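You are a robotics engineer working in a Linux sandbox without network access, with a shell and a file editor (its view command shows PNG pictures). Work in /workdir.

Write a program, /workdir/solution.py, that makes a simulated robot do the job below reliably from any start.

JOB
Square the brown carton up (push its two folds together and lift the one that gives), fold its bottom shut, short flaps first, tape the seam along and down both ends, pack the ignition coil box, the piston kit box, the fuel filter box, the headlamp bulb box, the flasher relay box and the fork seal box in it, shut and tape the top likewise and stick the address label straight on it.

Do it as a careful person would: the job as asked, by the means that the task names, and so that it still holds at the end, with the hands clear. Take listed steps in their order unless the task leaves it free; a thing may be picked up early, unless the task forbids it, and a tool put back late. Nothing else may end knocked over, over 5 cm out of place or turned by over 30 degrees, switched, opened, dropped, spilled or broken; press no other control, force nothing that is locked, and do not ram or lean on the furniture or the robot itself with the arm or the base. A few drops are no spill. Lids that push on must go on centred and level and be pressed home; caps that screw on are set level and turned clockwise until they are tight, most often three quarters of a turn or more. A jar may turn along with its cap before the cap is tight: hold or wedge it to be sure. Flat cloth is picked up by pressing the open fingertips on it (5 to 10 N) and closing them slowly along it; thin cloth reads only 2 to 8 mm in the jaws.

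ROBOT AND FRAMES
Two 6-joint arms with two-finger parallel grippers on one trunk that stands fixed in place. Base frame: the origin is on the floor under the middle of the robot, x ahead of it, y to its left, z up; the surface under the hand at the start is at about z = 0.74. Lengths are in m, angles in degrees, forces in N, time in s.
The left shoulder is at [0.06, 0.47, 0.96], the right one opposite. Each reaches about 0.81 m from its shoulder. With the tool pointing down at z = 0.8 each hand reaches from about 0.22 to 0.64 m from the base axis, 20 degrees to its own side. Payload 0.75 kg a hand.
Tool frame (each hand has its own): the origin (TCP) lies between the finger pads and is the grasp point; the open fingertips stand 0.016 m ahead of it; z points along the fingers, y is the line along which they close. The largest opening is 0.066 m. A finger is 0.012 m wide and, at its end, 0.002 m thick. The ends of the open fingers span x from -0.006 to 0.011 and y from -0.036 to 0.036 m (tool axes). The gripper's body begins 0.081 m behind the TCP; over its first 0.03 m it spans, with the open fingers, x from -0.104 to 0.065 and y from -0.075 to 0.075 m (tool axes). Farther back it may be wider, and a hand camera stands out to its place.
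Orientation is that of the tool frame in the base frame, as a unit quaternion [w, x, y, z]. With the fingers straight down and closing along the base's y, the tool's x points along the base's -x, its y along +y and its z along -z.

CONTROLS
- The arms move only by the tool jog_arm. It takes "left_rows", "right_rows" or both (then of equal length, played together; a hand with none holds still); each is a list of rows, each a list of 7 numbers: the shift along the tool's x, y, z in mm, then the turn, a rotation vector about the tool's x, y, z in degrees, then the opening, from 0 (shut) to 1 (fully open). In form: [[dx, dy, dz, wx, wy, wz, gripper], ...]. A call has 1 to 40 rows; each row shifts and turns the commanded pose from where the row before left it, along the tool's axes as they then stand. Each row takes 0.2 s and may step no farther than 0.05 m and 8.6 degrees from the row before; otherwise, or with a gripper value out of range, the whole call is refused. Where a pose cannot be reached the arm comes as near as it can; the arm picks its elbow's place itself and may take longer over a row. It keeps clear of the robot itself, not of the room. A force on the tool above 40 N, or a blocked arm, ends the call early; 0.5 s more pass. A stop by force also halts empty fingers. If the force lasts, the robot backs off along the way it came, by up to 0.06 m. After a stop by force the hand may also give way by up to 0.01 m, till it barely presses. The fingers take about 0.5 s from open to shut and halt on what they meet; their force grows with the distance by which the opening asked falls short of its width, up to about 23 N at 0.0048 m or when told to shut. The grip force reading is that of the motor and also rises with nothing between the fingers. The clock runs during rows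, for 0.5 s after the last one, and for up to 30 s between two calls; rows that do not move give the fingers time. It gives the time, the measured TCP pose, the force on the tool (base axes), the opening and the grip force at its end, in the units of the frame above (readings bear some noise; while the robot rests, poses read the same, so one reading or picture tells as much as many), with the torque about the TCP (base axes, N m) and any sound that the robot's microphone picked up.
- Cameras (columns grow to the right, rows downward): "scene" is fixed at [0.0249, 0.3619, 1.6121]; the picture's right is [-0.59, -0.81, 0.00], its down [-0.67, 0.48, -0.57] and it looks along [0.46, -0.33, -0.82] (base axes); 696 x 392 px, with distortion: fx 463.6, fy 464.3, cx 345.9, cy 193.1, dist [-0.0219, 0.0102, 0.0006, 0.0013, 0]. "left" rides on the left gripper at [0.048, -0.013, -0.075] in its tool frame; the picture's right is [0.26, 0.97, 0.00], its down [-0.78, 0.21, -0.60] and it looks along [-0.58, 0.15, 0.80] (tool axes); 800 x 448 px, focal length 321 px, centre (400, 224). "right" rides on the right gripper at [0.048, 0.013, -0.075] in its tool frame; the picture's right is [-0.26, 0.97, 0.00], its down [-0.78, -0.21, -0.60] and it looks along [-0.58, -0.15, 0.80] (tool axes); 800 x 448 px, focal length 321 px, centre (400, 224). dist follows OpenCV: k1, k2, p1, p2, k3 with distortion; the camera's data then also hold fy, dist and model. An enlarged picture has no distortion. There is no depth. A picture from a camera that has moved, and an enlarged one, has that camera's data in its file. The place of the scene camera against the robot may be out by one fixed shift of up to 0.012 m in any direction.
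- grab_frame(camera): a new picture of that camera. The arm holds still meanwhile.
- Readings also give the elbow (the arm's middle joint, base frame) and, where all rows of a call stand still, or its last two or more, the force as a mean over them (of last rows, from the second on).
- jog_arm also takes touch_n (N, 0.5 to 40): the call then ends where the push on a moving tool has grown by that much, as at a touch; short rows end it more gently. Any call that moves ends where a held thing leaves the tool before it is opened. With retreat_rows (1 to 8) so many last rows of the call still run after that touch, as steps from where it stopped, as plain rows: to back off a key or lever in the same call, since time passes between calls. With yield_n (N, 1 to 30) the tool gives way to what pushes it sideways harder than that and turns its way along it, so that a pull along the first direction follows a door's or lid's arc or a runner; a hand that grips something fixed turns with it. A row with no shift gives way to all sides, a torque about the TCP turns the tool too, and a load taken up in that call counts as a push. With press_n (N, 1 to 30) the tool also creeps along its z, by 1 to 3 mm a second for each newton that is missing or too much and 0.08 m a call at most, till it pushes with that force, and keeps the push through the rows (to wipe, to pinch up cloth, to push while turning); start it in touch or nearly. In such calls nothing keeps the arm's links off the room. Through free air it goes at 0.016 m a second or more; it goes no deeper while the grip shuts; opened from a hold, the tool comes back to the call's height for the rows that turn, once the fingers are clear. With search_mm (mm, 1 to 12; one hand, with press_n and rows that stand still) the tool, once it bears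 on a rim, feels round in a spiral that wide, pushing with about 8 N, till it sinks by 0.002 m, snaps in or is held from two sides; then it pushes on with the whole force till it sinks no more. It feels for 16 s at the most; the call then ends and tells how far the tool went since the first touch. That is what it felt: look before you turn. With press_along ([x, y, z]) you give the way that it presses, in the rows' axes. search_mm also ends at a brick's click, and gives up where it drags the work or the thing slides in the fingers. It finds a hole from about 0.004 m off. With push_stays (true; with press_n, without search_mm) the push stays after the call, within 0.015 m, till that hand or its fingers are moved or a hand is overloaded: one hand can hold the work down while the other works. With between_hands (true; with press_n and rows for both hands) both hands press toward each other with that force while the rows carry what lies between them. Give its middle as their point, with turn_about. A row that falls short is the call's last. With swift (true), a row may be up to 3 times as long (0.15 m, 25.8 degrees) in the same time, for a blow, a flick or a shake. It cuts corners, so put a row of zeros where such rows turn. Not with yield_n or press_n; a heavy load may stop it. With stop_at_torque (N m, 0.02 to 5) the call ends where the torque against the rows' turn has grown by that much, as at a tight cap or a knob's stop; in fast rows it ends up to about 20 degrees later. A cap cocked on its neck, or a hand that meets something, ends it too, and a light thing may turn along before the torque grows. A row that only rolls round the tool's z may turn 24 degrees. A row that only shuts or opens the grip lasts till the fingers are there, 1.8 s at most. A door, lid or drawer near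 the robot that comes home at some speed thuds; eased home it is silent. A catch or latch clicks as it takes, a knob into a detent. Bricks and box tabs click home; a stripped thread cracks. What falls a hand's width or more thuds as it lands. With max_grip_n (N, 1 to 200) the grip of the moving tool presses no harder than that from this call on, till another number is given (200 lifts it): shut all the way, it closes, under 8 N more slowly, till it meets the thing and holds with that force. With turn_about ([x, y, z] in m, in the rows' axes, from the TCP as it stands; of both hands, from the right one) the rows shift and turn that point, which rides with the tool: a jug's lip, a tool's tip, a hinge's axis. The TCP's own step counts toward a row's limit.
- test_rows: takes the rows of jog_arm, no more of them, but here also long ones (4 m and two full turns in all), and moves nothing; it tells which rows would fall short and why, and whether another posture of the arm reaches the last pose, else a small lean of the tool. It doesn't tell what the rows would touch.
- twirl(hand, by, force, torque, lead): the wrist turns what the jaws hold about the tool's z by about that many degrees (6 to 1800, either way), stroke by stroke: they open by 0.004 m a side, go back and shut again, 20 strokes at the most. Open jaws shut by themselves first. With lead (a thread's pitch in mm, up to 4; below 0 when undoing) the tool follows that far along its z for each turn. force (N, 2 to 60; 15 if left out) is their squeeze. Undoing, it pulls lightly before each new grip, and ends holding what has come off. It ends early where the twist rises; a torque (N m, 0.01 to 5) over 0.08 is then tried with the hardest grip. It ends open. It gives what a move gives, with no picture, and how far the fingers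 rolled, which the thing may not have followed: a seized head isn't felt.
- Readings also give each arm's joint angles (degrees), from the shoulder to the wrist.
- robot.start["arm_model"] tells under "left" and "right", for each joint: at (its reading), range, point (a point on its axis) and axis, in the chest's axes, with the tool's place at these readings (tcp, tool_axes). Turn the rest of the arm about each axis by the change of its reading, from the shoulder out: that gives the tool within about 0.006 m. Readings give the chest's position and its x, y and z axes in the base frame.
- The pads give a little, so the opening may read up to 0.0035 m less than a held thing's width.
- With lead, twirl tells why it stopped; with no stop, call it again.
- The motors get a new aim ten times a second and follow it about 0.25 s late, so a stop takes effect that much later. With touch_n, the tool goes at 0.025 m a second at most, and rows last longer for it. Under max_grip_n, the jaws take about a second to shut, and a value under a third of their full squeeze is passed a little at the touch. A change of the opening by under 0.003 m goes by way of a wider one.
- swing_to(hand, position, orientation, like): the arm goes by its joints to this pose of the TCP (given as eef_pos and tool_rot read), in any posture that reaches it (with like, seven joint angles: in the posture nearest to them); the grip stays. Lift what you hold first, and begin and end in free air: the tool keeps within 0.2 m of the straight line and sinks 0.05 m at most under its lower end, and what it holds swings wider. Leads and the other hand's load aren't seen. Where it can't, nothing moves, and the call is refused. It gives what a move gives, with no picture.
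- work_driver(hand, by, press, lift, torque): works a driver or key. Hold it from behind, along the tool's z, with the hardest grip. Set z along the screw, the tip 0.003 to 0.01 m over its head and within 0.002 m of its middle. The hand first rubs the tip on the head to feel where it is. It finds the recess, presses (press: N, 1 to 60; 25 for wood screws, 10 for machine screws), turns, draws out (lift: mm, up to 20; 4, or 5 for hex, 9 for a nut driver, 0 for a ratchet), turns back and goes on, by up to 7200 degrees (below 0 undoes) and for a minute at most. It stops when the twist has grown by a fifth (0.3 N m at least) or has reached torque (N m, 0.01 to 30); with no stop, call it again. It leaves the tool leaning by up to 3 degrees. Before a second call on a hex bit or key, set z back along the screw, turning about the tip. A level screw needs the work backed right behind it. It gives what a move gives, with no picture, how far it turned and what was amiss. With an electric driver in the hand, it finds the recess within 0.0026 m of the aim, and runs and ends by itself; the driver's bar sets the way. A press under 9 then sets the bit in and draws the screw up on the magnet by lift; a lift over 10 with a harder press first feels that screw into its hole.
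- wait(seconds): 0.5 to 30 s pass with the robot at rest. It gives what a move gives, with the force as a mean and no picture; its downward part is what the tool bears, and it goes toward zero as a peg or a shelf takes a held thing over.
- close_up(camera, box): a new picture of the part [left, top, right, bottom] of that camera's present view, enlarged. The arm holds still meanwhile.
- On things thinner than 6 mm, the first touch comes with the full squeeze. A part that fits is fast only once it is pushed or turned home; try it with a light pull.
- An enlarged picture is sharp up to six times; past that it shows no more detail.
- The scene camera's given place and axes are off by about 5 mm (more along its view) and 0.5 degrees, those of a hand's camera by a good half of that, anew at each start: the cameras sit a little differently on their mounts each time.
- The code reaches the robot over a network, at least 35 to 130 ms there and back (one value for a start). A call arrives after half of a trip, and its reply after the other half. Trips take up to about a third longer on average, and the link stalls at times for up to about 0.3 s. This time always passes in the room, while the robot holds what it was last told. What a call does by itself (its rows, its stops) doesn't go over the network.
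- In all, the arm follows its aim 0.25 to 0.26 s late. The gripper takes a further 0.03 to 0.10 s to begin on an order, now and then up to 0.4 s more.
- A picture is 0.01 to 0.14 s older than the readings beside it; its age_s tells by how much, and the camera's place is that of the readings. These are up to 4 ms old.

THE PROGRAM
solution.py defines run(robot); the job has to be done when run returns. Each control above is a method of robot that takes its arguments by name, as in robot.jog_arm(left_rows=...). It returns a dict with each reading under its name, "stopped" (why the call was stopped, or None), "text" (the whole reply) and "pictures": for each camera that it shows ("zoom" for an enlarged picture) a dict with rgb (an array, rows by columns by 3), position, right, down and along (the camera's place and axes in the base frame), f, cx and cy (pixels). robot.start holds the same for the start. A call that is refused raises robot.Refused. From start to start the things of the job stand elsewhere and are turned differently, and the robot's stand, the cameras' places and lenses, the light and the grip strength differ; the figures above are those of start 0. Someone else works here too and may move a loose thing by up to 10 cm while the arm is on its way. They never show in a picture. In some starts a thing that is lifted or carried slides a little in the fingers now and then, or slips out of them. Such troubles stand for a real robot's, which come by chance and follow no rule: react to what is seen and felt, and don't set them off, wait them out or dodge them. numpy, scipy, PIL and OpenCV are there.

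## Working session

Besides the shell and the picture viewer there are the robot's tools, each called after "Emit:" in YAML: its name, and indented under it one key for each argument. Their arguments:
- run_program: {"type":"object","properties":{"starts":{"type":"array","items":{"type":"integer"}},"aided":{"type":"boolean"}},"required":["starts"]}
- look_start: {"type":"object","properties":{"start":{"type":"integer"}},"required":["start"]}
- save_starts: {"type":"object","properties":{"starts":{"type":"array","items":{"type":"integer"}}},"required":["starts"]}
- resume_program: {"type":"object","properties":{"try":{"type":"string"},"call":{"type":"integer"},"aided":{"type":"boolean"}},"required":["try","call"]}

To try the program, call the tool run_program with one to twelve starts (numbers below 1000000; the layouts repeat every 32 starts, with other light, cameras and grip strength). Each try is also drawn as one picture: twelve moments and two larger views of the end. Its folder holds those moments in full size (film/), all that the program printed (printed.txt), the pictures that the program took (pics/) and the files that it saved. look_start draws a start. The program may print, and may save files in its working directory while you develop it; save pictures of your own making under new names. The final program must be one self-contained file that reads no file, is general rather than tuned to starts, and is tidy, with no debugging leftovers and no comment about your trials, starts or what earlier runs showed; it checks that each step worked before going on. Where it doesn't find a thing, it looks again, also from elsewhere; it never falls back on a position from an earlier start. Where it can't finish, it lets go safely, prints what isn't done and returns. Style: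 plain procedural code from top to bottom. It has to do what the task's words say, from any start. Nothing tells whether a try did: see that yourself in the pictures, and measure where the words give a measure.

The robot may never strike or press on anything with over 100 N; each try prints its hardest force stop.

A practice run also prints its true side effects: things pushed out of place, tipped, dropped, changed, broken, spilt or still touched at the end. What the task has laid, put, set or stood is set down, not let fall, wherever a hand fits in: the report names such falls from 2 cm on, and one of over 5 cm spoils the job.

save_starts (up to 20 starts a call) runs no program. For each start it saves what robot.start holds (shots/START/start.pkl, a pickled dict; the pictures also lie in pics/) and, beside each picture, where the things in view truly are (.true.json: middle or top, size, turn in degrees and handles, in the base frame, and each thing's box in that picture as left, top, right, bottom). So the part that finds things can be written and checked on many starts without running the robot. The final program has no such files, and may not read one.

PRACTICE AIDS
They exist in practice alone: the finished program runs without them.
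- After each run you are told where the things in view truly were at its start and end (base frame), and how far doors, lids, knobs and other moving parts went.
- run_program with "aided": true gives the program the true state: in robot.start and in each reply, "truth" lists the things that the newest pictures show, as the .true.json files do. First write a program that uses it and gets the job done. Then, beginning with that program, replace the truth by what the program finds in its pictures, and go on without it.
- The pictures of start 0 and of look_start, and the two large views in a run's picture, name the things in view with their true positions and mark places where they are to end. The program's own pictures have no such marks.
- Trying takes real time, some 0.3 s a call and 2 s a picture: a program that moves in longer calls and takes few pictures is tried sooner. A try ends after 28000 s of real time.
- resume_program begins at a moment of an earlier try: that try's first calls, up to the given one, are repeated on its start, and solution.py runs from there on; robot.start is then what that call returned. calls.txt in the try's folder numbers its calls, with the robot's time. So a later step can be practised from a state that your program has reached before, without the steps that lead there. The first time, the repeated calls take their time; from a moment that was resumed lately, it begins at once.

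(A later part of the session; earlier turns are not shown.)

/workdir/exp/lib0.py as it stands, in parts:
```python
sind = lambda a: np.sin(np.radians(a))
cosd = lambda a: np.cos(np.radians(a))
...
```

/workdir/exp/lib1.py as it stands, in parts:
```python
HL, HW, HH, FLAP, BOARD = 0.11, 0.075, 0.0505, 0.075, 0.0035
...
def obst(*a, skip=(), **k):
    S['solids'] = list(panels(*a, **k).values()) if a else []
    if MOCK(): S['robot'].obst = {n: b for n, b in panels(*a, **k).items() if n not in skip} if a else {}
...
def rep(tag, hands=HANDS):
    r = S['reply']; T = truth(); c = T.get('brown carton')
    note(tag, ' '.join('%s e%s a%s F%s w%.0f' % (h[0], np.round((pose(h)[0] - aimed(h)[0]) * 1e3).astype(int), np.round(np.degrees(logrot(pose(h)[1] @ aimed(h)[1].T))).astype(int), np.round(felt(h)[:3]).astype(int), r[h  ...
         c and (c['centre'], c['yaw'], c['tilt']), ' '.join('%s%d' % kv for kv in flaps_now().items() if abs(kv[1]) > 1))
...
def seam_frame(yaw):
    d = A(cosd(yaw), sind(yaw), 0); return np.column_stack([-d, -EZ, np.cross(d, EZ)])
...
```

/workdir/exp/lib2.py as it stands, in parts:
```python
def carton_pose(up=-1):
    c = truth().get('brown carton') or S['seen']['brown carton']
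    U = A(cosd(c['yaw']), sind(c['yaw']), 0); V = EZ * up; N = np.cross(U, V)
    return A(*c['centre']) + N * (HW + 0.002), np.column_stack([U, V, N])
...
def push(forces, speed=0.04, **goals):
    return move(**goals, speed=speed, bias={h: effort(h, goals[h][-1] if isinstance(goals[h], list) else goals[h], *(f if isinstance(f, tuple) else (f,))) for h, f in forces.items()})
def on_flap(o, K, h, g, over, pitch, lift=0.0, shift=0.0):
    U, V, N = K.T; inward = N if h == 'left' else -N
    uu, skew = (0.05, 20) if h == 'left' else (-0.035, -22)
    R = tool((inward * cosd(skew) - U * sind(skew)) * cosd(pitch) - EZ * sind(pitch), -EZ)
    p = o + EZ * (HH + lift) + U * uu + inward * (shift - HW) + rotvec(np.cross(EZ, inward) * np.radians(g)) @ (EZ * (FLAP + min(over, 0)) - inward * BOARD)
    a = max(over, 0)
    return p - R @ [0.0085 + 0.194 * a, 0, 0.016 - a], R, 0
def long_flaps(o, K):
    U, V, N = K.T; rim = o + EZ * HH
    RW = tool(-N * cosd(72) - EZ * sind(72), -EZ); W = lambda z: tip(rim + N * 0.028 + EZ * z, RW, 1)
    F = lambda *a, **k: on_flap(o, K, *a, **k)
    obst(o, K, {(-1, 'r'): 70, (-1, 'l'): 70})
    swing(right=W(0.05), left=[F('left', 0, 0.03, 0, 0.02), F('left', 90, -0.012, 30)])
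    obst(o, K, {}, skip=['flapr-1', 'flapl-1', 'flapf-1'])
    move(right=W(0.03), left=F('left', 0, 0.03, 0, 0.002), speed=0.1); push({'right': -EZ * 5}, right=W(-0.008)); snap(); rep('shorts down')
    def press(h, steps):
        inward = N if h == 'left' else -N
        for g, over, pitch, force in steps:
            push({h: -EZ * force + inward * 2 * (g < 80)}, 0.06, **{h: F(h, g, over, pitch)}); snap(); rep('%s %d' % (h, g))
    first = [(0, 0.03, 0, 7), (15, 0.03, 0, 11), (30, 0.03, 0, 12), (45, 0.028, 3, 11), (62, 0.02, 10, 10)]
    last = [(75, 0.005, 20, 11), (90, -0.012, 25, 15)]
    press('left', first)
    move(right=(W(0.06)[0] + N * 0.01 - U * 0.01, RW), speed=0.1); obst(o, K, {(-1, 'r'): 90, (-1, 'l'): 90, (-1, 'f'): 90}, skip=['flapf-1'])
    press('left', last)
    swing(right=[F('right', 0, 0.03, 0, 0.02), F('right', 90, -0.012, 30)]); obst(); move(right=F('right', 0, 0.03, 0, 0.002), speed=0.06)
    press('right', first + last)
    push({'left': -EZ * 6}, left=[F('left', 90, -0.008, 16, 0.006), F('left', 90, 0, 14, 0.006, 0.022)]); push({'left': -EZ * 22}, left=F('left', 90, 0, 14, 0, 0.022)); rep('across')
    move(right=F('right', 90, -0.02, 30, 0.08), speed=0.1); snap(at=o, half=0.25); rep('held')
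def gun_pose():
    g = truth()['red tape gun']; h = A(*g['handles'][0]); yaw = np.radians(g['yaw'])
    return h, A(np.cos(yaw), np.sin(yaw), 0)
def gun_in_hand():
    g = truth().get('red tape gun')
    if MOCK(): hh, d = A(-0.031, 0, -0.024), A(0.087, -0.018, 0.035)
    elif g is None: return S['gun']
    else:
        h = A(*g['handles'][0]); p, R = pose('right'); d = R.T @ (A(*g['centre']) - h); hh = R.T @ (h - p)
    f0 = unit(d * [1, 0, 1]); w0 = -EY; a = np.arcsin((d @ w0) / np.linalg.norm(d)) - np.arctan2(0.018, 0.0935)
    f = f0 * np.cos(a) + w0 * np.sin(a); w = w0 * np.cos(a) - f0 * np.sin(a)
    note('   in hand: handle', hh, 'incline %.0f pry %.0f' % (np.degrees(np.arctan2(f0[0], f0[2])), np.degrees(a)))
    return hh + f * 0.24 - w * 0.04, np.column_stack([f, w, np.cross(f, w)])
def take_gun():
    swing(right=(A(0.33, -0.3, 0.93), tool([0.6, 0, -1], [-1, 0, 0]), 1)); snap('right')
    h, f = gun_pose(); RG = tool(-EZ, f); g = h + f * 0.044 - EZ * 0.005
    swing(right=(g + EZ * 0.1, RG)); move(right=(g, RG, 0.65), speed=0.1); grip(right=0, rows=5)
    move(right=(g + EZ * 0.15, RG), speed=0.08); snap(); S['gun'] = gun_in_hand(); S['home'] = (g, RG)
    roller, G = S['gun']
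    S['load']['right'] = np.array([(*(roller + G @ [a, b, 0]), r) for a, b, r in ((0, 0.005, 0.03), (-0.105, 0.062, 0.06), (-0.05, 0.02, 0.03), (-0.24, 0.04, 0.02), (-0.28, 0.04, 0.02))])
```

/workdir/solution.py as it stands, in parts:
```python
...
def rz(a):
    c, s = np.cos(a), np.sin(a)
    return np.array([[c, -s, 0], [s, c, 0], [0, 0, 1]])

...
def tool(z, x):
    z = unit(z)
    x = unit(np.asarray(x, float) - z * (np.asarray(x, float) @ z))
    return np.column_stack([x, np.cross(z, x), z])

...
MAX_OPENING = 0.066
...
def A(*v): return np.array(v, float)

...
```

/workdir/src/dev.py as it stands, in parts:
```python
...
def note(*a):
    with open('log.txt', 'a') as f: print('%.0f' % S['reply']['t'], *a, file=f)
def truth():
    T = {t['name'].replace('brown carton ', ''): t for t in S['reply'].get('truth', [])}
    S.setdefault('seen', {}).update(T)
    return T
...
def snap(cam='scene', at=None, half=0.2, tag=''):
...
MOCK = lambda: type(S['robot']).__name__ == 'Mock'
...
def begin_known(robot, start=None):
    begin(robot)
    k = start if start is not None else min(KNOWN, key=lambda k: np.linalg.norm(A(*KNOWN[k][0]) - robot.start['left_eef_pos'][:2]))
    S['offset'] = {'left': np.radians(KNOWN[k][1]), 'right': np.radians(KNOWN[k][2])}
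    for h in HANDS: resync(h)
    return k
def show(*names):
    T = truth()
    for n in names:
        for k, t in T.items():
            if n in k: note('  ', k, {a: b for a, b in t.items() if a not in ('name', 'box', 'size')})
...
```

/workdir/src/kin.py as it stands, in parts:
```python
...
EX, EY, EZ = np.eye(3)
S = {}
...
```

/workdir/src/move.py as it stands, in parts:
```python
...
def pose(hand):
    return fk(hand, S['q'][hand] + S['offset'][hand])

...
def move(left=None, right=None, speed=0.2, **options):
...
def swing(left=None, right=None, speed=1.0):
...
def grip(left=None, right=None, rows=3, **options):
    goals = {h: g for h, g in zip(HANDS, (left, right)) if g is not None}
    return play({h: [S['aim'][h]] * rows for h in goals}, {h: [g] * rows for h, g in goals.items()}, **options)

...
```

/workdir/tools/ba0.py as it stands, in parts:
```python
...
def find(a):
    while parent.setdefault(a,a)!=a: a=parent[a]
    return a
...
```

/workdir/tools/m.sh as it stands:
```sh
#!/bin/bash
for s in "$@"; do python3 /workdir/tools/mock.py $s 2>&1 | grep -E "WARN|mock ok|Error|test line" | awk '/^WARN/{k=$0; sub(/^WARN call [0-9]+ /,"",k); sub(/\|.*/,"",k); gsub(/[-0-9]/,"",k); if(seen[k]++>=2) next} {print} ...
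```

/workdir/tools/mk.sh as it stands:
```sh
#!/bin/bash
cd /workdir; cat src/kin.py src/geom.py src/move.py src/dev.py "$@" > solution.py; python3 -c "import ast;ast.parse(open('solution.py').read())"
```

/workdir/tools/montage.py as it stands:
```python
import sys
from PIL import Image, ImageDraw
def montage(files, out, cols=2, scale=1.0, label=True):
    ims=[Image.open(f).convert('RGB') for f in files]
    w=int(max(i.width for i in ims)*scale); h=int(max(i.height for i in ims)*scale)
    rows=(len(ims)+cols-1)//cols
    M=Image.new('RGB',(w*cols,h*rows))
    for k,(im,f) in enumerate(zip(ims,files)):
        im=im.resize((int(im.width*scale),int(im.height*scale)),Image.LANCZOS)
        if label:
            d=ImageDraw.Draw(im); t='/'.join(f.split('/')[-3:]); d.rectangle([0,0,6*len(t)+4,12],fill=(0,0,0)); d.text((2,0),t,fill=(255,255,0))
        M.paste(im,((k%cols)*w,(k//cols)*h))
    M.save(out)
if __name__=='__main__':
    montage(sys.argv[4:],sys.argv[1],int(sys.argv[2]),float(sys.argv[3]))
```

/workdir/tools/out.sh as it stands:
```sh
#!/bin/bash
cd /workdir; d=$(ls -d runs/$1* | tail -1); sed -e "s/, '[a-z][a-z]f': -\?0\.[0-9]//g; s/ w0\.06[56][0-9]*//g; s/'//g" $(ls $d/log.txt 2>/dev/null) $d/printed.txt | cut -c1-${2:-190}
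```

```bash
cd /workdir && ls runs/045_start3/*.jpg | wc -l; cd runs/045_start3; python3 ../../tools/montage.py /workdir/view/a.png 3 0.7 s02_.jpg s07_.jpg s08_.jpg s09_.jpg s14_.jpg s17_.jpg
```

```text
17
```

View /workdir/view/a.png

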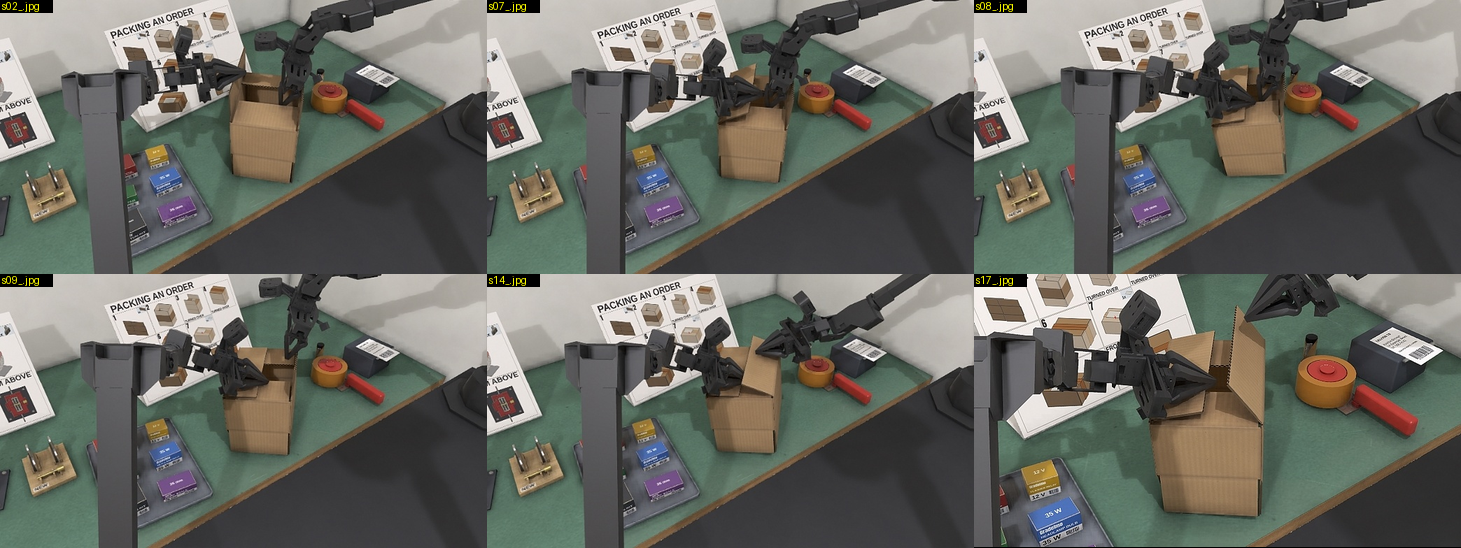

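```bash
cd /workdir
python3 - <<'E'
s=open('exp/lib2.py').read()
s=s.replace("move(right=(W(0.06)[0] + N * 0.01 - U * 0.01, RW), speed=0.1); obst","grip(right=0.4); move(right=(W(0.06)[0] + N * 0.01 - U * 0.01, RW), speed=0.1); obst")
s=s.replace("last = [(75, 0.005, 20, 11), (90, -0.012, 25, 15)]","last = [(75, 0.002, 20, 11), (90, -0.016, 25, 15)]")
s=s.replace("def gun_pose","""def tape(o, K, leg=0.05, wall=5, press=9):
    U, V, N = K.T; top = o + EZ * (HH + BOARD); E, RR = HL + BOARD, 0.012
    def gun(p, t):
        f = -EZ * cosd(t) - U * sind(t); w = -U * cosd(t) + EZ * sind(t)
        R = np.column_stack([f, w, np.cross(f, w)]) @ S['gun'][1].T
        return p - R @ S['gun'][0], R
    def go(u, z, a, t, force, off=0.0, tag='', speed=0.04):
        n = U * sind(a) + EZ * cosd(a); p = top + U * u + EZ * z + n * (RR + off)
        ok = push({'right': (-n * force, p)}, speed, right=gun(p, t))
        if tag:
            snap(tag=tag.replace(' ', '_')); r, G = gun_in_hand(); q, R = pose('right'); rep(tag)
            note('      roller off', ((q + R @ r - p) @ K * 1e3).round(), [k for k in truth() if 'tape' in k])
        return ok
    obst(o, K, {(-1, s): 90 for s in 'rlfb'}, skip=['flapf-1', 'flapb-1', 'flapr-1'])
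    swing(right=[gun(top - U * (E + 0.05) + EZ * 0.03, -20), gun(top, 0), gun(top + U * E, 55)], speed=0.7); snap(); S['gun'] = gun_in_hand()
    go(-E, -leg, -90, -20, 0, 0.02, speed=0.1); go(-E, -leg, -90, -20, 0, 0.002, 'near')
    go(-E, -leg, -90, -20, wall, 0, 'far wall'); go(-E, -0.005, -90, -15, wall, 0, 'far up')
    for a in (-70, -45, -20): go(-E, 0, a, -10, wall)
    go(-E + 0.02, 0, 0, -5, press, 0, 'on top'); go(-0.01, 0, 0, 0, press, 0, 'middle')
    push({'left': -EZ * 20}, left=on_flap(o, K, 'left', 90, -0.04, 22))
    go(E - 0.03, 0, 0, 15, press, 0, 'near end'); go(E, 0, 0, 35, press)
    for a, t in ((30, 45), (60, 52), (90, 58)): go(E, 0, a, t, wall)
    go(E, -leg, 90, 58, wall, 0, 'near wall'); snap(at=top + U * E, half=0.15)
    go(E, -leg, 90, 40, wall, 0, 'tilt 40'); go(E, -leg, 90, 25, wall, 0.005, 'tilt 25'); go(E, -leg - 0.01, 90, 25, 0, 0.04, 'away'); snap(at=top + U * E, half=0.15)
def gun_pose""")
open('exp/lib2.py','w').write(s)
E
cat > exp/e26.py <<'E'
def run(robot):
    begin_known(robot, 3); snap()
    if MOCK(): robot.truth[0].update(centre=[0.458, 0.026, 0.866], yaw=136)
    o, K = carton_pose(); long_flaps(o, K)
    obst(o, K, {(-1, s): 90 for s in 'rlfb'}, skip=['flapf-1', 'flapb-1', 'flapr-1'])
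    take_gun(); tape(*carton_pose())
E
tools/mk.sh exp/lib0.py exp/lib1.py exp/lib2.py exp/e26.py; tools/m.sh 3 | grep -v table
```

```text
WARN call 1 {'right flapb-1': -14} | long_flaps swing(right=W(0.05), left=[F('left', 0, 0.03, 0, 0.02), F('left', 90, 
WARN call 4 {'right flapb-1': -1} | push return move(**goals, speed=speed, bias={h: effort(h, goals[h][-1] if i
WARN call 13 {'left flapr-1': -4} | push return move(**goals, speed=speed, bias={h: effort(h, goals[h][-1] if i
WARN call 14 {'right q5': -8, 'left flapr-1': -4} | long_flaps swing(right=[F('right', 0, 0.03, 0, 0.02), F('right', 90, -0.012, 30)]
WARN call 26 {'right q5': -6, 'left wallf': -16, 'left wallr': -15} | take_gun swing(right=(A(0.33, -0.3, 0.93), tool([0.6, 0, -1], [-1, 0, 0]), 1));
WARN call 27 {'left wallf': -16, 'left wallr': -15} | take_gun swing(right=(g + EZ * 0.1, RG)); move(right=(g, RG, 0.65), speed=0.1);
WARN call 28 {'left wallf': -16, 'left wallr': -15} | take_gun swing(right=(g + EZ * 0.1, RG)); move(right=(g, RG, 0.65), speed=0.1);
mock ok, t=100
```

```bash
cd /workdir && python3 - <<'E'
s=open('exp/lib2.py').read()
a=s.index("    push({'left': -EZ * 6}"); b=s.index("    move(right=F('right', 90, -0.02")
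s=s[:a]+"""    push({'left': -EZ * 12}, 0.1, left=[holding(o, K, 45, 38, 0, -0.018), holding(o, K, 70, 50, 0.6, -0.02, 12)]); push({'left': -EZ * 22}, left=holding(o, K, 70, 50, 0.6, -0.02)); rep('across')
"""+s[b:]
s=s.replace("def long_flaps","""def holding(o, K, skew, pitch, opening, at, roll=0):
    U, V, N = K.T
    R = tool((N * cosd(skew) - U * sind(skew)) * cosd(pitch) - EZ * sind(pitch), -EZ) @ rz(np.radians(-roll))
    return o + EZ * (HH + BOARD) + U * 0.062 + N * at - R @ [0.0085, opening * MAX_OPENING / 2, 0.016], R, opening
def long_flaps""")
s=s.replace("push({'left': -EZ * 20}, left=on_flap(o, K, 'left', 90, -0.04, 22))","push({'left': -EZ * 18}, 0.08, left=[holding(o, K, 60, 45, 0, -0.035, 8), holding(o, K, 15, 32, 0, -0.045)]); snap(); rep('aside')")
open('exp/lib2.py','w').write(s)
E
tools/mk.sh exp/lib0.py exp/lib1.py exp/lib2.py exp/e26.py; tools/m.sh 3 | grep -v table; python3 - <<'E'
import sys; sys.path.insert(0,'/workdir')
from solution import *
K=seam_frame(-45); p,R,_=holding(A(0,0,0),K,70,50,0.6,-0.02,12)
for s in (1,-1): print((p+R@[0.0085,s*0.0198,0.016])@K)
E
```

```text
WARN call 1 {'right flapb-1': -14} | long_flaps swing(right=W(0.05), left=[F('left', 0, 0.03, 0, 0.02), F('left', 90, 
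WARN call 4 {'right flapb-1': -1} | push return move(**goals, speed=speed, bias={h: effort(h, goals[h][-1] if i
WARN call 13 {'left flapr-1': -4} | push return move(**goals, speed=speed, bias={h: effort(h, goals[h][-1] if i
WARN call 14 {'right q5': -8, 'left flapr-1': -4} | long_flaps swing(right=[F('right', 0, 0.03, 0, 0.02), F('right', 90, -0.012, 30)]
WARN call 26 {'right q5': -6} | take_gun swing(right=(A(0.33, -0.3, 0.93), tool([0.6, 0, -1], [-1, 0, 0]), 1));
mock ok, t=103
[ 0.062 -0.054 -0.02 ]
[ 0.069 -0.059  0.019]
```

Emit:
resume_program:
  try: "041_start3"
  call: 86
  aided: true

```text
start 3: the program crashed; ended at 193 s after 47 calls; force stops 0; side effects: post carton right bottom is still touched; post carton back bottom is still touched; post carton front bottom is still touched; picture: runs/046_start3/film.png
truly, at the start (base frame, m): brown carton middle [0.426, 0.034, 0.742], turned -91.0 degrees; ignition coil box middle [0.537, 0.35, 0.764], turned -94.0 degrees; brown carton inside top [0.382, 0.035, 0.818], turned -91.0 degrees; piston kit box middle [0.353, 0.382, 0.765], turned -92.0 degrees; fuel filter box middle [0.444, 0.37, 0.762], turned -99.0 degrees; headlamp bulb box middle [0.433, 0.26, 0.763], turned -93.0 degrees; flasher relay box middle [0.526, 0.241, 0.763], turned -100.0 degrees; fork seal box middle [0.342, 0.276, 0.756], turned -98.0 degrees; address label middle [0.415, -0.481, 0.815], turned -84.0 degrees; brown carton back bottom flap middle [0.334, -0.113, 0.751], turned to 0.0 degrees (shut 90.0, open 0.0); brown carton right bottom flap middle [0.337, -0.149, 0.744], turned to -0.0 degrees (shut 90.0, open 0.0); brown carton front bottom flap middle [0.338, 0.036, 0.742], turned to 0.0 degrees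 (shut 90.0, open 0.0); brown carton left bottom flap middle [0.342, 0.071, 0.748], turned to 0.0 degrees (shut 90.0, open 0.0); brown carton back wall middle [0.423, -0.116, 0.751], turned to 178.0 degrees (shut 90.0, open 0.0); order tray middle [0.438, 0.315, 0.746], turned -96.0 degrees; new pad pin middle [0.537, 0.508, 0.766], turned 35.0 degrees
truly, at the end (base frame, m): brown carton middle [0.434, 0.127, 0.866], turned 167.0 degrees; ignition coil box middle [0.537, 0.35, 0.764], turned -94.0 degrees; piston kit box middle [0.353, 0.382, 0.765], turned -92.0 degrees; fuel filter box middle [0.444, 0.37, 0.762], turned -99.0 degrees; headlamp bulb box middle [0.433, 0.26, 0.763], turned -93.0 degrees; flasher relay box middle [0.526, 0.241, 0.763], turned -100.0 degrees; fork seal box middle [0.342, 0.276, 0.756], turned -98.0 degrees; address label middle [0.415, -0.481, 0.815], turned -84.0 degrees; brown carton right bottom flap middle [0.341, 0.069, 0.901], turned to 108.6 degrees (shut 90.0, open 0.0); brown carton back bottom flap middle [0.398, -0.011, 0.954], turned to 16.9 degrees (shut 90.0, open 0.0); brown carton right wall middle [0.306, 0.077, 0.866], turned to 88.3 degrees (shut 90.0, open 0.0); brown carton back wall middle [0.396, -0.022, 0.867], turned to 91.6 degrees (shut 90.0, open 0.0); brown carton front bottom flap middle [0.426, 0.09, 0.92], turned to 86.2 degrees (shut 90.0, open 0.0); brown carton left bottom flap middle [0.487, 0.037, 0.914], turned to 89.5 degrees (shut 90.0, open 0.0); brown carton right top flap middle [0.307, 0.077, 0.781], turned to 1.4 degrees (shut 90.0, open 0.0); brown carton back top flap middle [0.396, -0.023, 0.778], turned to -0.8 degrees (shut 90.0, open 0.0)
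truly, parts that move: brown carton back bottom flap turns from 90 (shut) to 0 (open) degrees: 0 at the start, -8.4 to 56 on the way, 16.9 at the end; brown carton right bottom flap turns from 90 (shut) to 0 (open) degrees: -0 at the start, -0 to 108.6 on the way, 108.6 at the end; brown carton front bottom flap turns from 90 (shut) to 0 (open) degrees: 0 at the start, -0.3 to 90.3 on the way, 86.2 at the end; brown carton left bottom flap turns from 90 (shut) to 0 (open) degrees: 0 at the start, 0 to 90 on the way, 89.5 at the end; brown carton back wall turns from 90 (shut) to 0 (open) degrees: 178 at the start, 87.6 to 178 on the way, 91.6 at the end; brown carton right wall turns from 90 (shut) to 0 (open) degrees: 87.3 at the start, 87.3 to 92.4 on the way, 88.3 at the end; brown carton left wall turns from 90 (shut) to 0 (open) degrees: 87.3 at the start, 87.3 to 92.4 on the way, 92.4 at the end; brown carton right top flap turns from 90 (shut) to 0 (open) degrees: -0 at the start, -1.2 to 1.4 on the way, 1.4 at the end
Traceback (most recent call last):
  File "solution.py", line 610, in run
    take_gun(); tape(*carton_pose())
    ~~~~~~~~^^
  File "solution.py", line 600, in take_gun
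    h, f = gun_pose(); RG = tool(-EZ, f); g = h + f * 0.044 - EZ * 0.005
           ~~~~~~~~^^
  File "solution.py", line 586, in gun_pose
    g = truth()['red tape gun']; h = A(*g['handles'][0]); yaw = np.radians(g['yaw'])
        ~~~~~~~^^^^^^^^^^^^^^^^
KeyError: 'red tape gun'
```

```bash
cd /workdir; tools/out.sh 046 200 | tail -n +6 | head -70
```

```text
164 left 62 l e[-11  -6  -1] a[ 1 -1 -2] F[ 1  0 -6] w0 r e[-3  1 -2] a[ 0  1 -2] F[ 0  0 -4] w57 ([0.453, 0.031, 0.866], 138.0, 90) rb87 bb-4 bw90 fb63 lb88 rw89 lw89
168 left 75 l e[-12  -5  -5] a[ 1 -1 -2] F[ 0  1 -4] w0 r e[-2  1  2] a[0 0 0] F[ 1  1 -2] w27 ([0.458, 0.047, 0.867], 138.0, 90) rb88 bb-1 fb75 rw89 bw90 lb88 lw89
169 left 90 l e[-14  -6   0] a[ 2 -1 -2] F[ 4  0 -8] w0 r e[-1  1  2] a[0 0 0] F[ 2  2 -3] w27 ([0.465, 0.056, 0.864], 138.0, 89) rb89 bb-8 fb83 rw89 bw90 lb89
176 right 0 l e[-1  1 -3] a[ 2 -2 -1] F[ 0  0 -6] w0 r e[  1  -2 -10] a[-1  1  0] F[ 2  3 -4] w0 ([0.474, 0.063, 0.862], 138.0, 86) rb91 bb-1 fb86 rw92 bw87 lb89 rt-1
177 right 15 l e[-1  2 -3] a[ 2 -2 -1] F[ 0  0 -6] w0 r e[  0  -2 -18] a[-3  1  0] F[-2 -2 -1] w0 ([0.475, 0.064, 0.862], 138.0, 86) rb91 bb-1 fb87 rw92 bw87 lb89 rt-1
178 right 30 l e[ 7  7 -4] a[ 2 -2  0] F[ 0 -2 -7] w0 r e[  0  -1 -15] a[-2  1  0] F[-1 -1 -3] w0 ([0.479, 0.068, 0.861], 138.0, 83) rb95 bb6 fb89 rw92 bw88 lb89 lw92
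179 right 45 l e[ 9  9 -4] a[ 2 -2  0] F[ 0 -3 -7] w0 r e[-1 -2 -6] a[-1  0  0] F[ 2  2 -7] w0 ([0.48, 0.069, 0.861], 138.0, 83) rb96 bb21 fb90 rw91 bw88 lb90 lw91
180 right 62 l e[ 8  7 -4] a[ 2 -2  0] F[-1 -1 -6] w0 r e[-1  1 -5] a[-1  0  0] F[ 0  0 -5] w0 ([0.48, 0.068, 0.861], 138.0, 83) rb95 bb53 fb90 lb89 rw92 bw87 lw92
182 right 75 l e[ 6  5 -4] a[ 2 -2  0] F[-1  0 -6] w0 r e[-1  2  5] a[ 0 -1  0] F[  2   1 -10] w0 ([0.478, 0.066, 0.861], 138.0, 84) rb94 bb52 fb89 lb89 rw92 bw87 lw92
182 right 90 l e[-2 -1 -2] a[ 2 -2 -1] F[ 0  2 -6] w0 r e[-1  2 13] a[ 0 -2  0] F[  5   5 -15] w0 ([0.475, 0.062, 0.862], 138.0, 88) rb92 bb56 fb84 lb89 bw87 rw92 lw92
187 across l e[ -6   9 -15] a[ 3  2 -1] F[  3  -5 -14] w40 r e[-5 -5 -8] a[-3  0  0] F[ 7  8 -7] w0 ([0.435, 0.126, 0.866], 167.0, 90) rb108 bb16 rw88 bw91 fb86 lb89 rt1
189 held l e[ -6   9 -16] a[ 3  2 -1] F[  3  -4 -14] w40 r e[1 2 2] a[0 0 0] F[-3 -4  3] w0 ([0.434, 0.127, 0.866], 167.0, 90) rb108 bb16 rw88 bw91 fb86 lb89 rt1
Traceback (most recent call last):
  File "solution.py", line 610, in run
    take_gun(); tape(*carton_pose())
    ~~~~~~~~^^
  File "solution.py", line 600, in take_gun
    h, f = gun_pose(); RG = tool(-EZ, f); g = h + f * 0.044 - EZ * 0.005
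           ~~~~~~~~^^
  File "solution.py", line 586, in gun_pose
    g = truth()[red tape gun]; h = A(*g[handles][0]); yaw = np.radians(g[yaw])
        ~~~~~~~^^^^^^^^^^^^^^^^
KeyError: red tape gun
```

```bash
cd /workdir && grep -l "tape gun" shots/*/pics/*.true.json | tr '\n' ' '; python3 - <<'E'
s=open('/workdir/exp/lib2.py').read()
s=s.replace("""    press('left', first)
    grip(right=0.4); move(right=(W(0.06)[0] + N * 0.01 - U * 0.01, RW), speed=0.1); obst(o, K, {(-1, 'r'): 90, (-1, 'l'): 90, (-1, 'f'): 90}, skip=['flapf-1'])
    press('left', last)
""","""    press('left', first + last)
    grip(right=0.4); move(right=(W(0.06)[0] + N * 0.01 - U * 0.01, RW), speed=0.1); obst(o, K, {(-1, 'r'): 90, (-1, 'l'): 90, (-1, 'f'): 90}, skip=['flapf-1']); rep('out')
""")
s=s.replace("first = [(0, 0.03, 0, 7), (15, 0.03, 0, 11), (30, 0.03, 0, 12), (45, 0.028, 3, 11), (62, 0.02, 10, 10)]","first = [(0, 0.022, 0, 7), (15, 0.022, 0, 11), (30, 0.022, 0, 12), (45, 0.018, 3, 10), (62, 0.008, 12, 8)]")
s=s.replace("last = [(75, 0.002, 20, 11), (90, -0.016, 25, 15)]","last = [(75, -0.006, 22, 9), (90, -0.016, 28, 15)]")
s=s.replace("""    swing(right=(A(0.33, -0.3, 0.93), tool([0.6, 0, -1], [-1, 0, 0]), 1)); snap('right')
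""","""    for p, lean in (([0.33, -0.3, 0.93], 0.6), ([0.36, -0.3, 0.9], 0.2), ([0.3, -0.36, 0.9], 0.9), ([0.42, -0.3, 0.9], 0.4)):
        swing(right=(A(*p), tool([lean, 0, -1], [-1, 0, 0]), 1)); snap('right')
        if 'red tape gun' in truth(): break
    show('tape')
""")
s=s.replace("    if MOCK(): hh, d =","    if MOCK() or g is None and 'gun' not in S: hh, d =")
open('/workdir/exp/lib2.py','w').write(s)
E
tools/mk.sh exp/lib0.py exp/lib1.py exp/lib2.py exp/e26.py; tools/m.sh 3 | grep -v table; grep -ho '"name": "red tape gun"[^}]*' shots/3/pics/*.json runs/04*/pics/*.json | sort | uniq -c | head -5
```

```text
WARN call 1 {'right flapb-1': -14} | long_flaps swing(right=W(0.05), left=[F('left', 0, 0.03, 0, 0.02), F('left', 90, 
WARN call 4 {'right flapb-1': -1} | push return move(**goals, speed=speed, bias={h: effort(h, goals[h][-1] if i
WARN call 14 {'right q5': -8} | long_flaps swing(right=[F('right', 0, 0.03, 0, 0.02), F('right', 90, -0.012, 30)]
WARN call 26 {'right q5': -6} | take_gun swing(right=(A(*p), tool([lean, 0, -1], [-1, 0, 0]), 1)); snap('right'
mock ok, t=103
```

```bash
cd /workdir && grep -h "tape gun" runs/*/log.txt runs/*/printed.txt 2>/dev/null | cut -c1-220 | awk '!s[$0]++' | head -12; grep -l "tape gun" runs/*/log.txt runs/*/printed.txt | tr '\n' ' '; python3 - <<'E'
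import pickle,glob
for f in sorted(glob.glob('runs/006_start*/cal.pkl')):
    d=pickle.load(open(f,'rb')); s=str(d); i=s.find('red tape gun'); print(f, s.count('red tape gun'), s[i:i+260] if i>0 else '')
E
```

```text
4    red tape gun {'centre': [0.424, -0.328, 0.769], 'yaw': 0.0, 'tilt': 0, 'foot_top_z': [0.74, 0.798], 'handles': [[0.33, -0.345, 0.769]]}
24    red tape gun {'centre': [0.45, -0.138, 0.921], 'yaw': -6.0, 'tilt': 89, 'foot_top_z': [0.76, 1.082], 'handles': [[0.419, -0.137, 1.011]]}
33    red tape gun {'centre': [0.449, -0.137, 0.912], 'yaw': -3.0, 'tilt': 90, 'foot_top_z': [0.751, 1.073], 'handles': [[0.419, -0.136, 1.002]]}
40    red tape gun {'centre': [0.35, -0.137, 0.911], 'yaw': -5.0, 'tilt': 89, 'foot_top_z': [0.75, 1.072], 'handles': [[0.32, -0.135, 1.001]]}
43    red tape gun {'centre': [0.348, -0.136, 0.944], 'yaw': -14.0, 'tilt': 88, 'foot_top_z': [0.783, 1.105], 'handles': [[0.319, -0.133, 1.035]]}
50    red tape gun {'centre': [0.429, -0.139, 0.896], 'yaw': -179.0, 'tilt': 89, 'foot_top_z': [0.738, 1.053], 'handles': [[0.477, -0.138, 0.978]]}
4    red tape gun {'centre': [0.414, -0.285, 0.769], 'yaw': -6.0, 'tilt': 0, 'foot_top_z': [0.74, 0.798], 'handles': [[0.319, -0.292, 0.769]]}
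30    red tape gun {'centre': [0.403, -0.121, 0.915], 'yaw': -2.0, 'tilt': 89, 'foot_top_z': [0.748, 1.081], 'handles': [[0.35, -0.12, 0.994]]}
38    red tape gun {'centre': [0.403, -0.119, 0.914], 'yaw': 0.0, 'tilt': 89, 'foot_top_z': [0.748, 1.08], 'handles': [[0.349, -0.12, 0.992]]}
46    red tape gun {'centre': [0.305, -0.118, 0.914], 'yaw': 1.0, 'tilt': 89, 'foot_top_z': [0.748, 1.079], 'handles': [[0.249, -0.119, 0.991]]}
49    red tape gun {'centre': [0.3, -0.121, 0.949], 'yaw': -2.0, 'tilt': 88, 'foot_top_z': [0.783, 1.116], 'handles': [[0.248, -0.12, 1.028]]}
57    red tape gun {'centre': [0.424, -0.119, 0.908], 'yaw': -178.0, 'tilt': 90, 'foot_top_z': [0.751, 1.066], 'handles': [[0.471, -0.118, 0.991]]}
runs/025_start3/log.txt runs/025_start5/log.txt runs/026_start5/log.txt runs/027_start5/log.txt runs/004_start0/printed.txt runs/024_start1/printed.txt runs/024_start3/printed.txt runs/046_start3/printed.txt runs/006_start0/cal.pkl 25 red tape gun', 'centre': [0.425, -0.278, 0.769], 'size': [0.307, 0.125, 0.058], 'yaw': 3.0, 'tilt': 0, 'foot_top_z': [0.74, 0.798], 'handles': [[0.333, -0.301, 0.769]]}, {'name': 'worn brake pad', 'centre': [0.587, 0.667, 0.907], 'size': [0.009, 0.06, 0.063], 
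runs/006_start1/cal.pkl 27 red tape gun', 'centre': [0.455, -0.307, 0.769], 'size': [0.307, 0.125, 0.058], 'yaw': 7.0, 'tilt': 0, 'foot_top_z': [0.74, 0.798], 'handles': [[0.364, -0.336, 0.769]]}, {'name': 'worn brake pad', 'centre': [0.587, 0.667, 0.907], 'size': [0.009, 0.06, 0.063], 
runs/006_start3/cal.pkl 17 red tape gun', 'centre': [0.424, -0.328, 0.769], 'size': [0.307, 0.125, 0.058], 'yaw': 0.0, 'tilt': 0, 'foot_top_z': [0.74, 0.798], 'handles': [[0.33, -0.345, 0.769]]}, {'name': 'new pad pin', 'centre': [0.537, 0.508, 0.766], 'size': [0.012, 0.012, 0.063], 'ya
runs/006_start5/cal.pkl 18 red tape gun', 'centre': [0.414, -0.285, 0.769], 'size': [0.307, 0.125, 0.058], 'yaw': -6.0, 'tilt': 0, 'foot_top_z': [0.74, 0.798], 'handles': [[0.319, -0.292, 0.769]]}, {'name': 'new brake pad', 'centre': [0.55, 0.485, 0.783], 'size': [0.009, 0.06, 0.063], '
```

```bash
cd /workdir && python3 - <<'E'
s=open('/workdir/exp/lib2.py').read()
a=s.index("    for p, lean in"); b=s.index("    h, f = gun_pose(); RG")
s=s[:a]+s[b:]
s=s.replace("h, f = gun_pose(); RG","h, f = A(0.33, -0.345, 0.769), A(1, 0, 0); RG")
s=s.replace("swing(right=(g + EZ * 0.1, RG)); move","swing(right=(g + EZ * 0.1, RG, 1)); move")
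s=s.replace("speed=0.08); snap(); S['gun']","speed=0.08); snap(); 'red tape gun' in truth() or snap('right'); S['gun']")
s=s.replace("snap(tag=tag.replace(' ', '_')); r, G","snap(tag=tag.replace(' ', '_')); 'red tape gun' in truth() or snap('left', tag='L' + tag.replace(' ', '_')); r, G")
open('/workdir/exp/lib2.py','w').write(s)
E
tools/mk.sh exp/lib0.py exp/lib1.py exp/lib2.py exp/e26.py; tools/m.sh 3 | grep -v table | tail -2
```

```text
WARN call 26 {'right q5': -8} | take_gun swing(right=(g + EZ * 0.1, RG, 1)); move(right=(g, RG, 0.65), speed=0.
mock ok, t=101
```

Emit:
resume_program:
  try: "041_start3"
  call: 86
  aided: true

```text
start 3: the program crashed; ended at 235 s after 71 calls; force stops 0; side effects: post carton front bottom is still touched; post gun is still touched; picture: runs/047_start3/film.png
truly, at the start (base frame, m): brown carton middle [0.426, 0.034, 0.742], turned -91.0 degrees; ignition coil box middle [0.537, 0.35, 0.764], turned -94.0 degrees; brown carton inside top [0.382, 0.035, 0.818], turned -91.0 degrees; piston kit box middle [0.353, 0.382, 0.765], turned -92.0 degrees; fuel filter box middle [0.444, 0.37, 0.762], turned -99.0 degrees; headlamp bulb box middle [0.433, 0.26, 0.763], turned -93.0 degrees; flasher relay box middle [0.526, 0.241, 0.763], turned -100.0 degrees; fork seal box middle [0.342, 0.276, 0.756], turned -98.0 degrees; address label middle [0.415, -0.481, 0.815], turned -84.0 degrees; brown carton back bottom flap middle [0.334, -0.113, 0.751], turned to 0.0 degrees (shut 90.0, open 0.0); brown carton right bottom flap middle [0.337, -0.149, 0.744], turned to -0.0 degrees (shut 90.0, open 0.0); brown carton front bottom flap middle [0.338, 0.036, 0.742], turned to 0.0 degrees (shut 90.0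, open 0.0); brown carton left bottom flap middle [0.342, 0.071, 0.748], turned to 0.0 degrees (shut 90.0, open 0.0); brown carton back wall middle [0.423, -0.116, 0.751], turned to 178.0 degrees (shut 90.0, open 0.0); order tray middle [0.438, 0.315, 0.746], turned -96.0 degrees; new pad pin middle [0.537, 0.508, 0.766], turned 35.0 degrees
truly, at the end (base frame, m): brown carton middle [0.447, 0.021, 0.866], turned 130.0 degrees; ignition coil box middle [0.537, 0.35, 0.764], turned -94.0 degrees; piston kit box middle [0.353, 0.382, 0.765], turned -92.0 degrees; fuel filter box middle [0.444, 0.37, 0.762], turned -99.0 degrees; headlamp bulb box middle [0.433, 0.26, 0.763], turned -93.0 degrees; flasher relay box middle [0.526, 0.241, 0.763], turned -100.0 degrees; fork seal box middle [0.342, 0.276, 0.756], turned -98.0 degrees; address label middle [0.415, -0.481, 0.815], turned -84.0 degrees; brown carton right bottom flap middle [0.344, 0.027, 0.913], turned to 90.0 degrees (shut 90.0, open 0.0); brown carton front bottom flap middle [0.418, -0.003, 0.917], turned to 90.3 degrees (shut 90.0, open 0.0); red tape gun middle [0.332, 0.01, 1.08], turned -82.0 degrees; brown carton right wall middle [0.318, 0.055, 0.866], turned to 92.4 degrees (shut 90.0, open 0.0); brown carton back bottom flap middle [0.363, -0.057, 0.917], turned to 90.3 degrees (shut 90.0, open 0.0); brown carton left bottom flap middle [0.436, -0.088, 0.913], turned to 90.0 degrees (shut 90.0, open 0.0); brown carton back wall middle [0.333, -0.082, 0.866], turned to 87.6 degrees (shut 90.0, open 0.0); brown carton right top flap middle [0.318, 0.055, 0.781], turned to -0.0 degrees (shut 90.0, open 0.0)
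truly, parts that move: brown carton back bottom flap turns from 90 (shut) to 0 (open) degrees: 0 at the start, -7.1 to 90.3 on the way, 90.3 at the end; brown carton right bottom flap turns from 90 (shut) to 0 (open) degrees: -0 at the start, -0 to 92.5 on the way, 90 at the end; brown carton front bottom flap turns from 90 (shut) to 0 (open) degrees: 0 at the start, -0.3 to 90.3 on the way, 90.3 at the end; brown carton left bottom flap turns from 90 (shut) to 0 (open) degrees: 0 at the start, 0 to 90 on the way, 90 at the end; brown carton back wall turns from 90 (shut) to 0 (open) degrees: 178 at the start, 87.6 to 178 on the way, 87.6 at the end; brown carton right wall turns from 90 (shut) to 0 (open) degrees: 87.3 at the start, 87.3 to 92.4 on the way, 92.4 at the end; brown carton left wall turns from 90 (shut) to 0 (open) degrees: 87.3 at the start, 87.3 to 92.4 on the way, 92.4 at the end; brown carton back top flap turns from 90 (shut) to 0 (open) degrees: 0.9 at the start, 0.7 to 0.9 on the way, 0.7 at the end
Traceback (most recent call last):
  File "solution.py", line 608, in run
    take_gun(); tape(*carton_pose())
                ~~~~^^^^^^^^^^^^^^^^
  File "solution.py", line 580, in tape
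    go(E - 0.03, 0, 0, 15, press, 0, 'near end'); go(E, 0, 0, 35, press)
                                                  ~~^^^^^^^^^^^^^^^^^^^^
  File "solution.py", line 568, in go
    ok = push({'right': (-n * force, p)}, speed, right=gun(p, t))
  File "solution.py", line 528, in push
    return move(**goals, speed=speed, bias={h: effort(h, goals[h][-1] if isinstance(goals[h], list) else goals[h], *(f if isinstance(f, tuple) else (f,))) for h, f in forces.items()})
                                               ~~~~~~^^^^^^^^^^^^^^^^^^^^^^^^^^^^^^^^^^^^^^^^^^^^^^^^^^^^^^^^^^^^^^^^^^^^^^^^^^^^^^^^^^^^^^^^^^^^^^^^^^^^^
  File "solution.py", line 317, in effort
    return jacobian(hand, q).T @ np.append(force, np.cross(lever, force) + torque) / STIFFNESS
           ~~~~~~~~^^^^^^^^^
  File "solution.py", line 57, in jacobian
    p, R, points, axes = chain(hand, q)
                         ~~~~~^^^^^^^^^
  File "solution.py", line 45, in chain
    R1 = rz(q[0]); R2 = R1 @ ry(q[1]); R3 = R2 @ ry(q[2]); R4 = R3 @ rx(q[3]); R5 = R4 @ ry(q[4]); R6 = R5 @ rx(q[5])
            ~^^^
TypeError: 'NoneType' object is not subscriptable
```

```bash
cd /workdir; tools/out.sh 047 200 | tail -n +6 | head -70
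```

```text
164 left 62 l e[-15 -10   1] a[ 1 -1 -2] F[ 0  4 -4] w0 r e[-3  2 -1] a[ 1  1 -2] F[ 0 -1 -4] w57 ([0.454, 0.03, 0.866], 137.0, 90) rb87 bb-4 bw90 fb61 lb88 rw89 lw89
165 left 75 l e[-21 -16   3] a[ 0 -1 -3] F[ 1  5 -5] w0 r e[-3  2 -2] a[ 0  1 -2] F[ 0 -1 -3] w57 ([0.454, 0.03, 0.866], 137.0, 90) rb88 bb-3 bw90 fb70 lb88 rw89 lw89
166 left 90 l e[-29 -18  -2] a[ 1 -2 -4] F[ 3  9 -5] w0 r e[-4  3 -3] a[ 0  0 -1] F[-1 -3 -1] w56 ([0.453, 0.032, 0.866], 137.0, 90) rb89 bb-4 bw90 fb87 lb89 rw89 lw89
169 out l e[-13  -5  -6] a[ 2 -2 -2] F[ 2  3 -4] w0 r e[ 0  0 -1] a[0 0 0] F[-1 -1  1] w26 ([0.467, 0.042, 0.865], 137.0, 90) rb92 bb-1 fb90 rw90 bw89 lb90
176 right 0 l e[-12  -5  -6] a[ 2 -2 -2] F[ 2  3 -4] w0 r e[-1  1 -1] a[0 0 0] F[ 1  0 -7] w0 ([0.467, 0.043, 0.865], 137.0, 90) rb92 bb-4 fb90 rw90 bw89 lb90
177 right 15 l e[-10  -4  -6] a[ 2 -2 -2] F[ 1  3 -4] w0 r e[0 2 0] a[-1 -1  0] F[-2 -3 -8] w0 ([0.469, 0.044, 0.865], 137.0, 89) rb92 bb9 fb90 rw90 bw89 lb90
178 right 30 l e[-10  -3  -7] a[ 2 -2 -2] F[ 1  3 -4] w0 r e[0 3 2] a[-1  0  0] F[-3 -5 -8] w0 ([0.469, 0.045, 0.865], 137.0, 89) rb92 bb23 fb90 rw90 lb90 bw90
179 right 45 l e[-11  -4  -6] a[ 2 -2 -2] F[ 1  3 -4] w0 r e[-1  4  6] a[ 0 -1  0] F[ -1  -3 -10] w0 ([0.468, 0.043, 0.865], 137.0, 90) rb92 bb36 fb90 rw90 lb90 bw90 lw90
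180 right 62 l e[-13  -6  -6] a[ 2 -2 -2] F[ 1  4 -4] w0 r e[-3  8 17] a[ 1 -2  1] F[-4 -8 -9] w0 ([0.466, 0.042, 0.866], 137.0, 90) rb92 bb45 fb90 rw90 lb90 bw89 lw90
182 right 75 l e[-24 -14  -5] a[ 2 -2 -3] F[ 3  7 -3] w0 r e[-2 10 19] a[ 2 -1  1] F[ -3  -7 -11] w0 ([0.456, 0.032, 0.866], 136.0, 90) rb92 bb59 fb90 lb89 rw91 bw88 lw91
183 right 90 l e[-27 -17  -5] a[ 1 -2 -4] F[ 3  9 -2] w0 r e[ 0  9 23] a[ 2 -2  0] F[  0  -3 -17] w0 ([0.452, 0.022, 0.866], 133.0, 90) rb91 bb70 lb90 fb90 rw92 bw87 lw92
187 across l e[3 8 0] a[1 0 0] F[  6 -12 -29] w40 r e[ 0 -1  0] a[-2 -1  0] F[ 6  6 -7] w0 ([0.445, 0.015, 0.866], 130.0, 90) rb90 lb90 bb90 fb90 rw92 lw92 bw87
189 held l e[3 8 0] a[1 0 0] F[  7 -13 -30] w40 r e[-1  4  1] a[0 0 0] F[-1 -2  5] w0 ([0.445, 0.015, 0.867], 130.0, 90) rb90 fb90 rw92 bb90 lb90 bw87
206    in hand: handle [-0.021  0.001 -0.03 ] incline 47 pry -1
214    in hand: handle [-0.014 -0.001 -0.031] incline 44 pry -1
216    in hand: handle [-0.014 -0.    -0.031] incline 44 pry -0
216 near l e[2 9 0] a[1 0 0] F[  8 -14 -32] w40 r e[ -1   0 -12] a[-1  1  0] F[-1 -1  6] w22 ([0.444, 0.016, 0.867], 130.0, 90) rb90 fb90 rw92 bb90 bw87 lb90
216       roller off [-0. 11.  6.] [red tape gun]
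217    in hand: handle [-0.015 -0.    -0.031] incline 44 pry -0
217 far wall l e[1 9 0] a[1 0 0] F[  8 -14 -31] w40 r e[ -4   5 -11] a[0 1 1] F[-7  0  9] w22 ([0.444, 0.016, 0.866], 129.0, 90) rb90 fb90 rw92 bb90 bw87 lb90
217       roller off [7. 9. 3.] [red tape gun]
219    in hand: handle [-0.014  0.001 -0.031] incline 43 pry 1
219 far up l e[1 9 0] a[1 0 0] F[  8 -15 -31] w40 r e[-5  8 -8] a[0 1 2] F[-4  2  6] w22 ([0.444, 0.016, 0.867], 129.0, 90) rb90 fb90 rw92 bb90 bw87 lb90
219       roller off [7. 9. 1.] [red tape gun]
224    in hand: handle [-0.013  0.001 -0.032] incline 43 pry 1
224 on top l e[1 9 0] a[1 0 0] F[  8 -15 -31] w40 r e[  7 -10 -23] a[-5  1  2] F[-5 -2  6] w22 ([0.443, 0.016, 0.867], 129.0, 90) rb90 fb90 rw92 bb90 bw87 lb90
224       roller off [-27.  26.  10.] [red tape gun]
227    in hand: handle [-0.014  0.008 -0.031] incline 44 pry 8
227 middle l e[-1  9 -1] a[ 1  0 -1] F[  9 -16 -32] w40 r e[ 22 -23  -7] a[-6 -3  2] F[-4  4 -5] w24 ([0.442, 0.015, 0.866], 129.0, 90) rb90 fb90 rw92 bb90 bw87 lb90
227       roller off [-86.  10.   3.] [red tape gun]
231 aside l e[ 1  2 -2] a[ 1 -2  0] F[  0   0 -12] w0 r e[ 0 -1 -9] a[-1  1 -1] F[ 0  0 -4] w22 ([0.447, 0.021, 0.866], 130.0, 90) rb90 fb90 rw92 bb90 lb90 bw87
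235    in hand: handle [-0.015 -0.001 -0.03 ] incline 51 pry -2
235 near end l e[ 1  2 -2] a[ 1 -2  0] F[  0   0 -13] w0 r e[ -1  -1 -11] a[-1  1  0] F[ 0  0 -2] w22 ([0.447, 0.021, 0.866], 130.0, 90) rb90 fb90 rw92 bb90 lb90 bw87
235       roller off [ 5.  8. 34.] [red tape gun]
Traceback (most recent call last):
  File "solution.py", line 608, in run
    take_gun(); tape(*carton_pose())
                ~~~~^^^^^^^^^^^^^^^^
  File "solution.py", line 580, in tape
    go(E - 0.03, 0, 0, 15, press, 0, near end); go(E, 0, 0, 35, press)
                                                  ~~^^^^^^^^^^^^^^^^^^^^
  File "solution.py", line 568, in go
    ok = push({right: (-n * force, p)}, speed, right=gun(p, t))
  File "solution.py", line 528, in push
    return move(**goals, speed=speed, bias={h: effort(h, goals[h][-1] if isinstance(goals[h], list) else goals[h], *(f if isinstance(f, tuple) else (f,))) for h, f in forces.items()})
                                               ~~~~~~^^^^^^^^^^^^^^^^^^^^^^^^^^^^^^^^^^^^^^^^^^^^^^^^^^^^^^^^^^^^^^^^^^^^^^^^^^^^^^^^^^^^^^^^^^^^^^^^^^^^^
  File "solution.py", line 317, in effort
    return jacobian(hand, q).T @ np.append(force, np.cross(lever, force) + torque) / STIFFNESS
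           ~~~~~~~~^^^^^^^^^
  File "solution.py", line 57, in jacobian
    p, R, points, axes = chain(hand, q)
                         ~~~~~^^^^^^^^^
  File "solution.py", line 45, in chain
    R1 = rz(q[0]); R2 = R1 @ ry(q[1]); R3 = R2 @ ry(q[2]); R4 = R3 @ rx(q[3]); R5 = R4 @ ry(q[4]); R6 = R5 @ rx(q[5])
            ~^^^
TypeError: NoneType object is not subscriptable
```

```bash
cd /workdir/runs/047_start3; ls *.jpg | tail -12; python3 ../../tools/montage.py /workdir/view/a.png 2 1.0 $(ls *.jpg | tail -6)
```

```text
s15_.jpg
s16_.jpg
s17_.jpg
s18_.jpg
s19_.jpg
s20_near.jpg
s21_far_wall.jpg
s22_far_up.jpg
s23_on_top.jpg
s24_middle.jpg
s25_.jpg
s26_near_end.jpg
```

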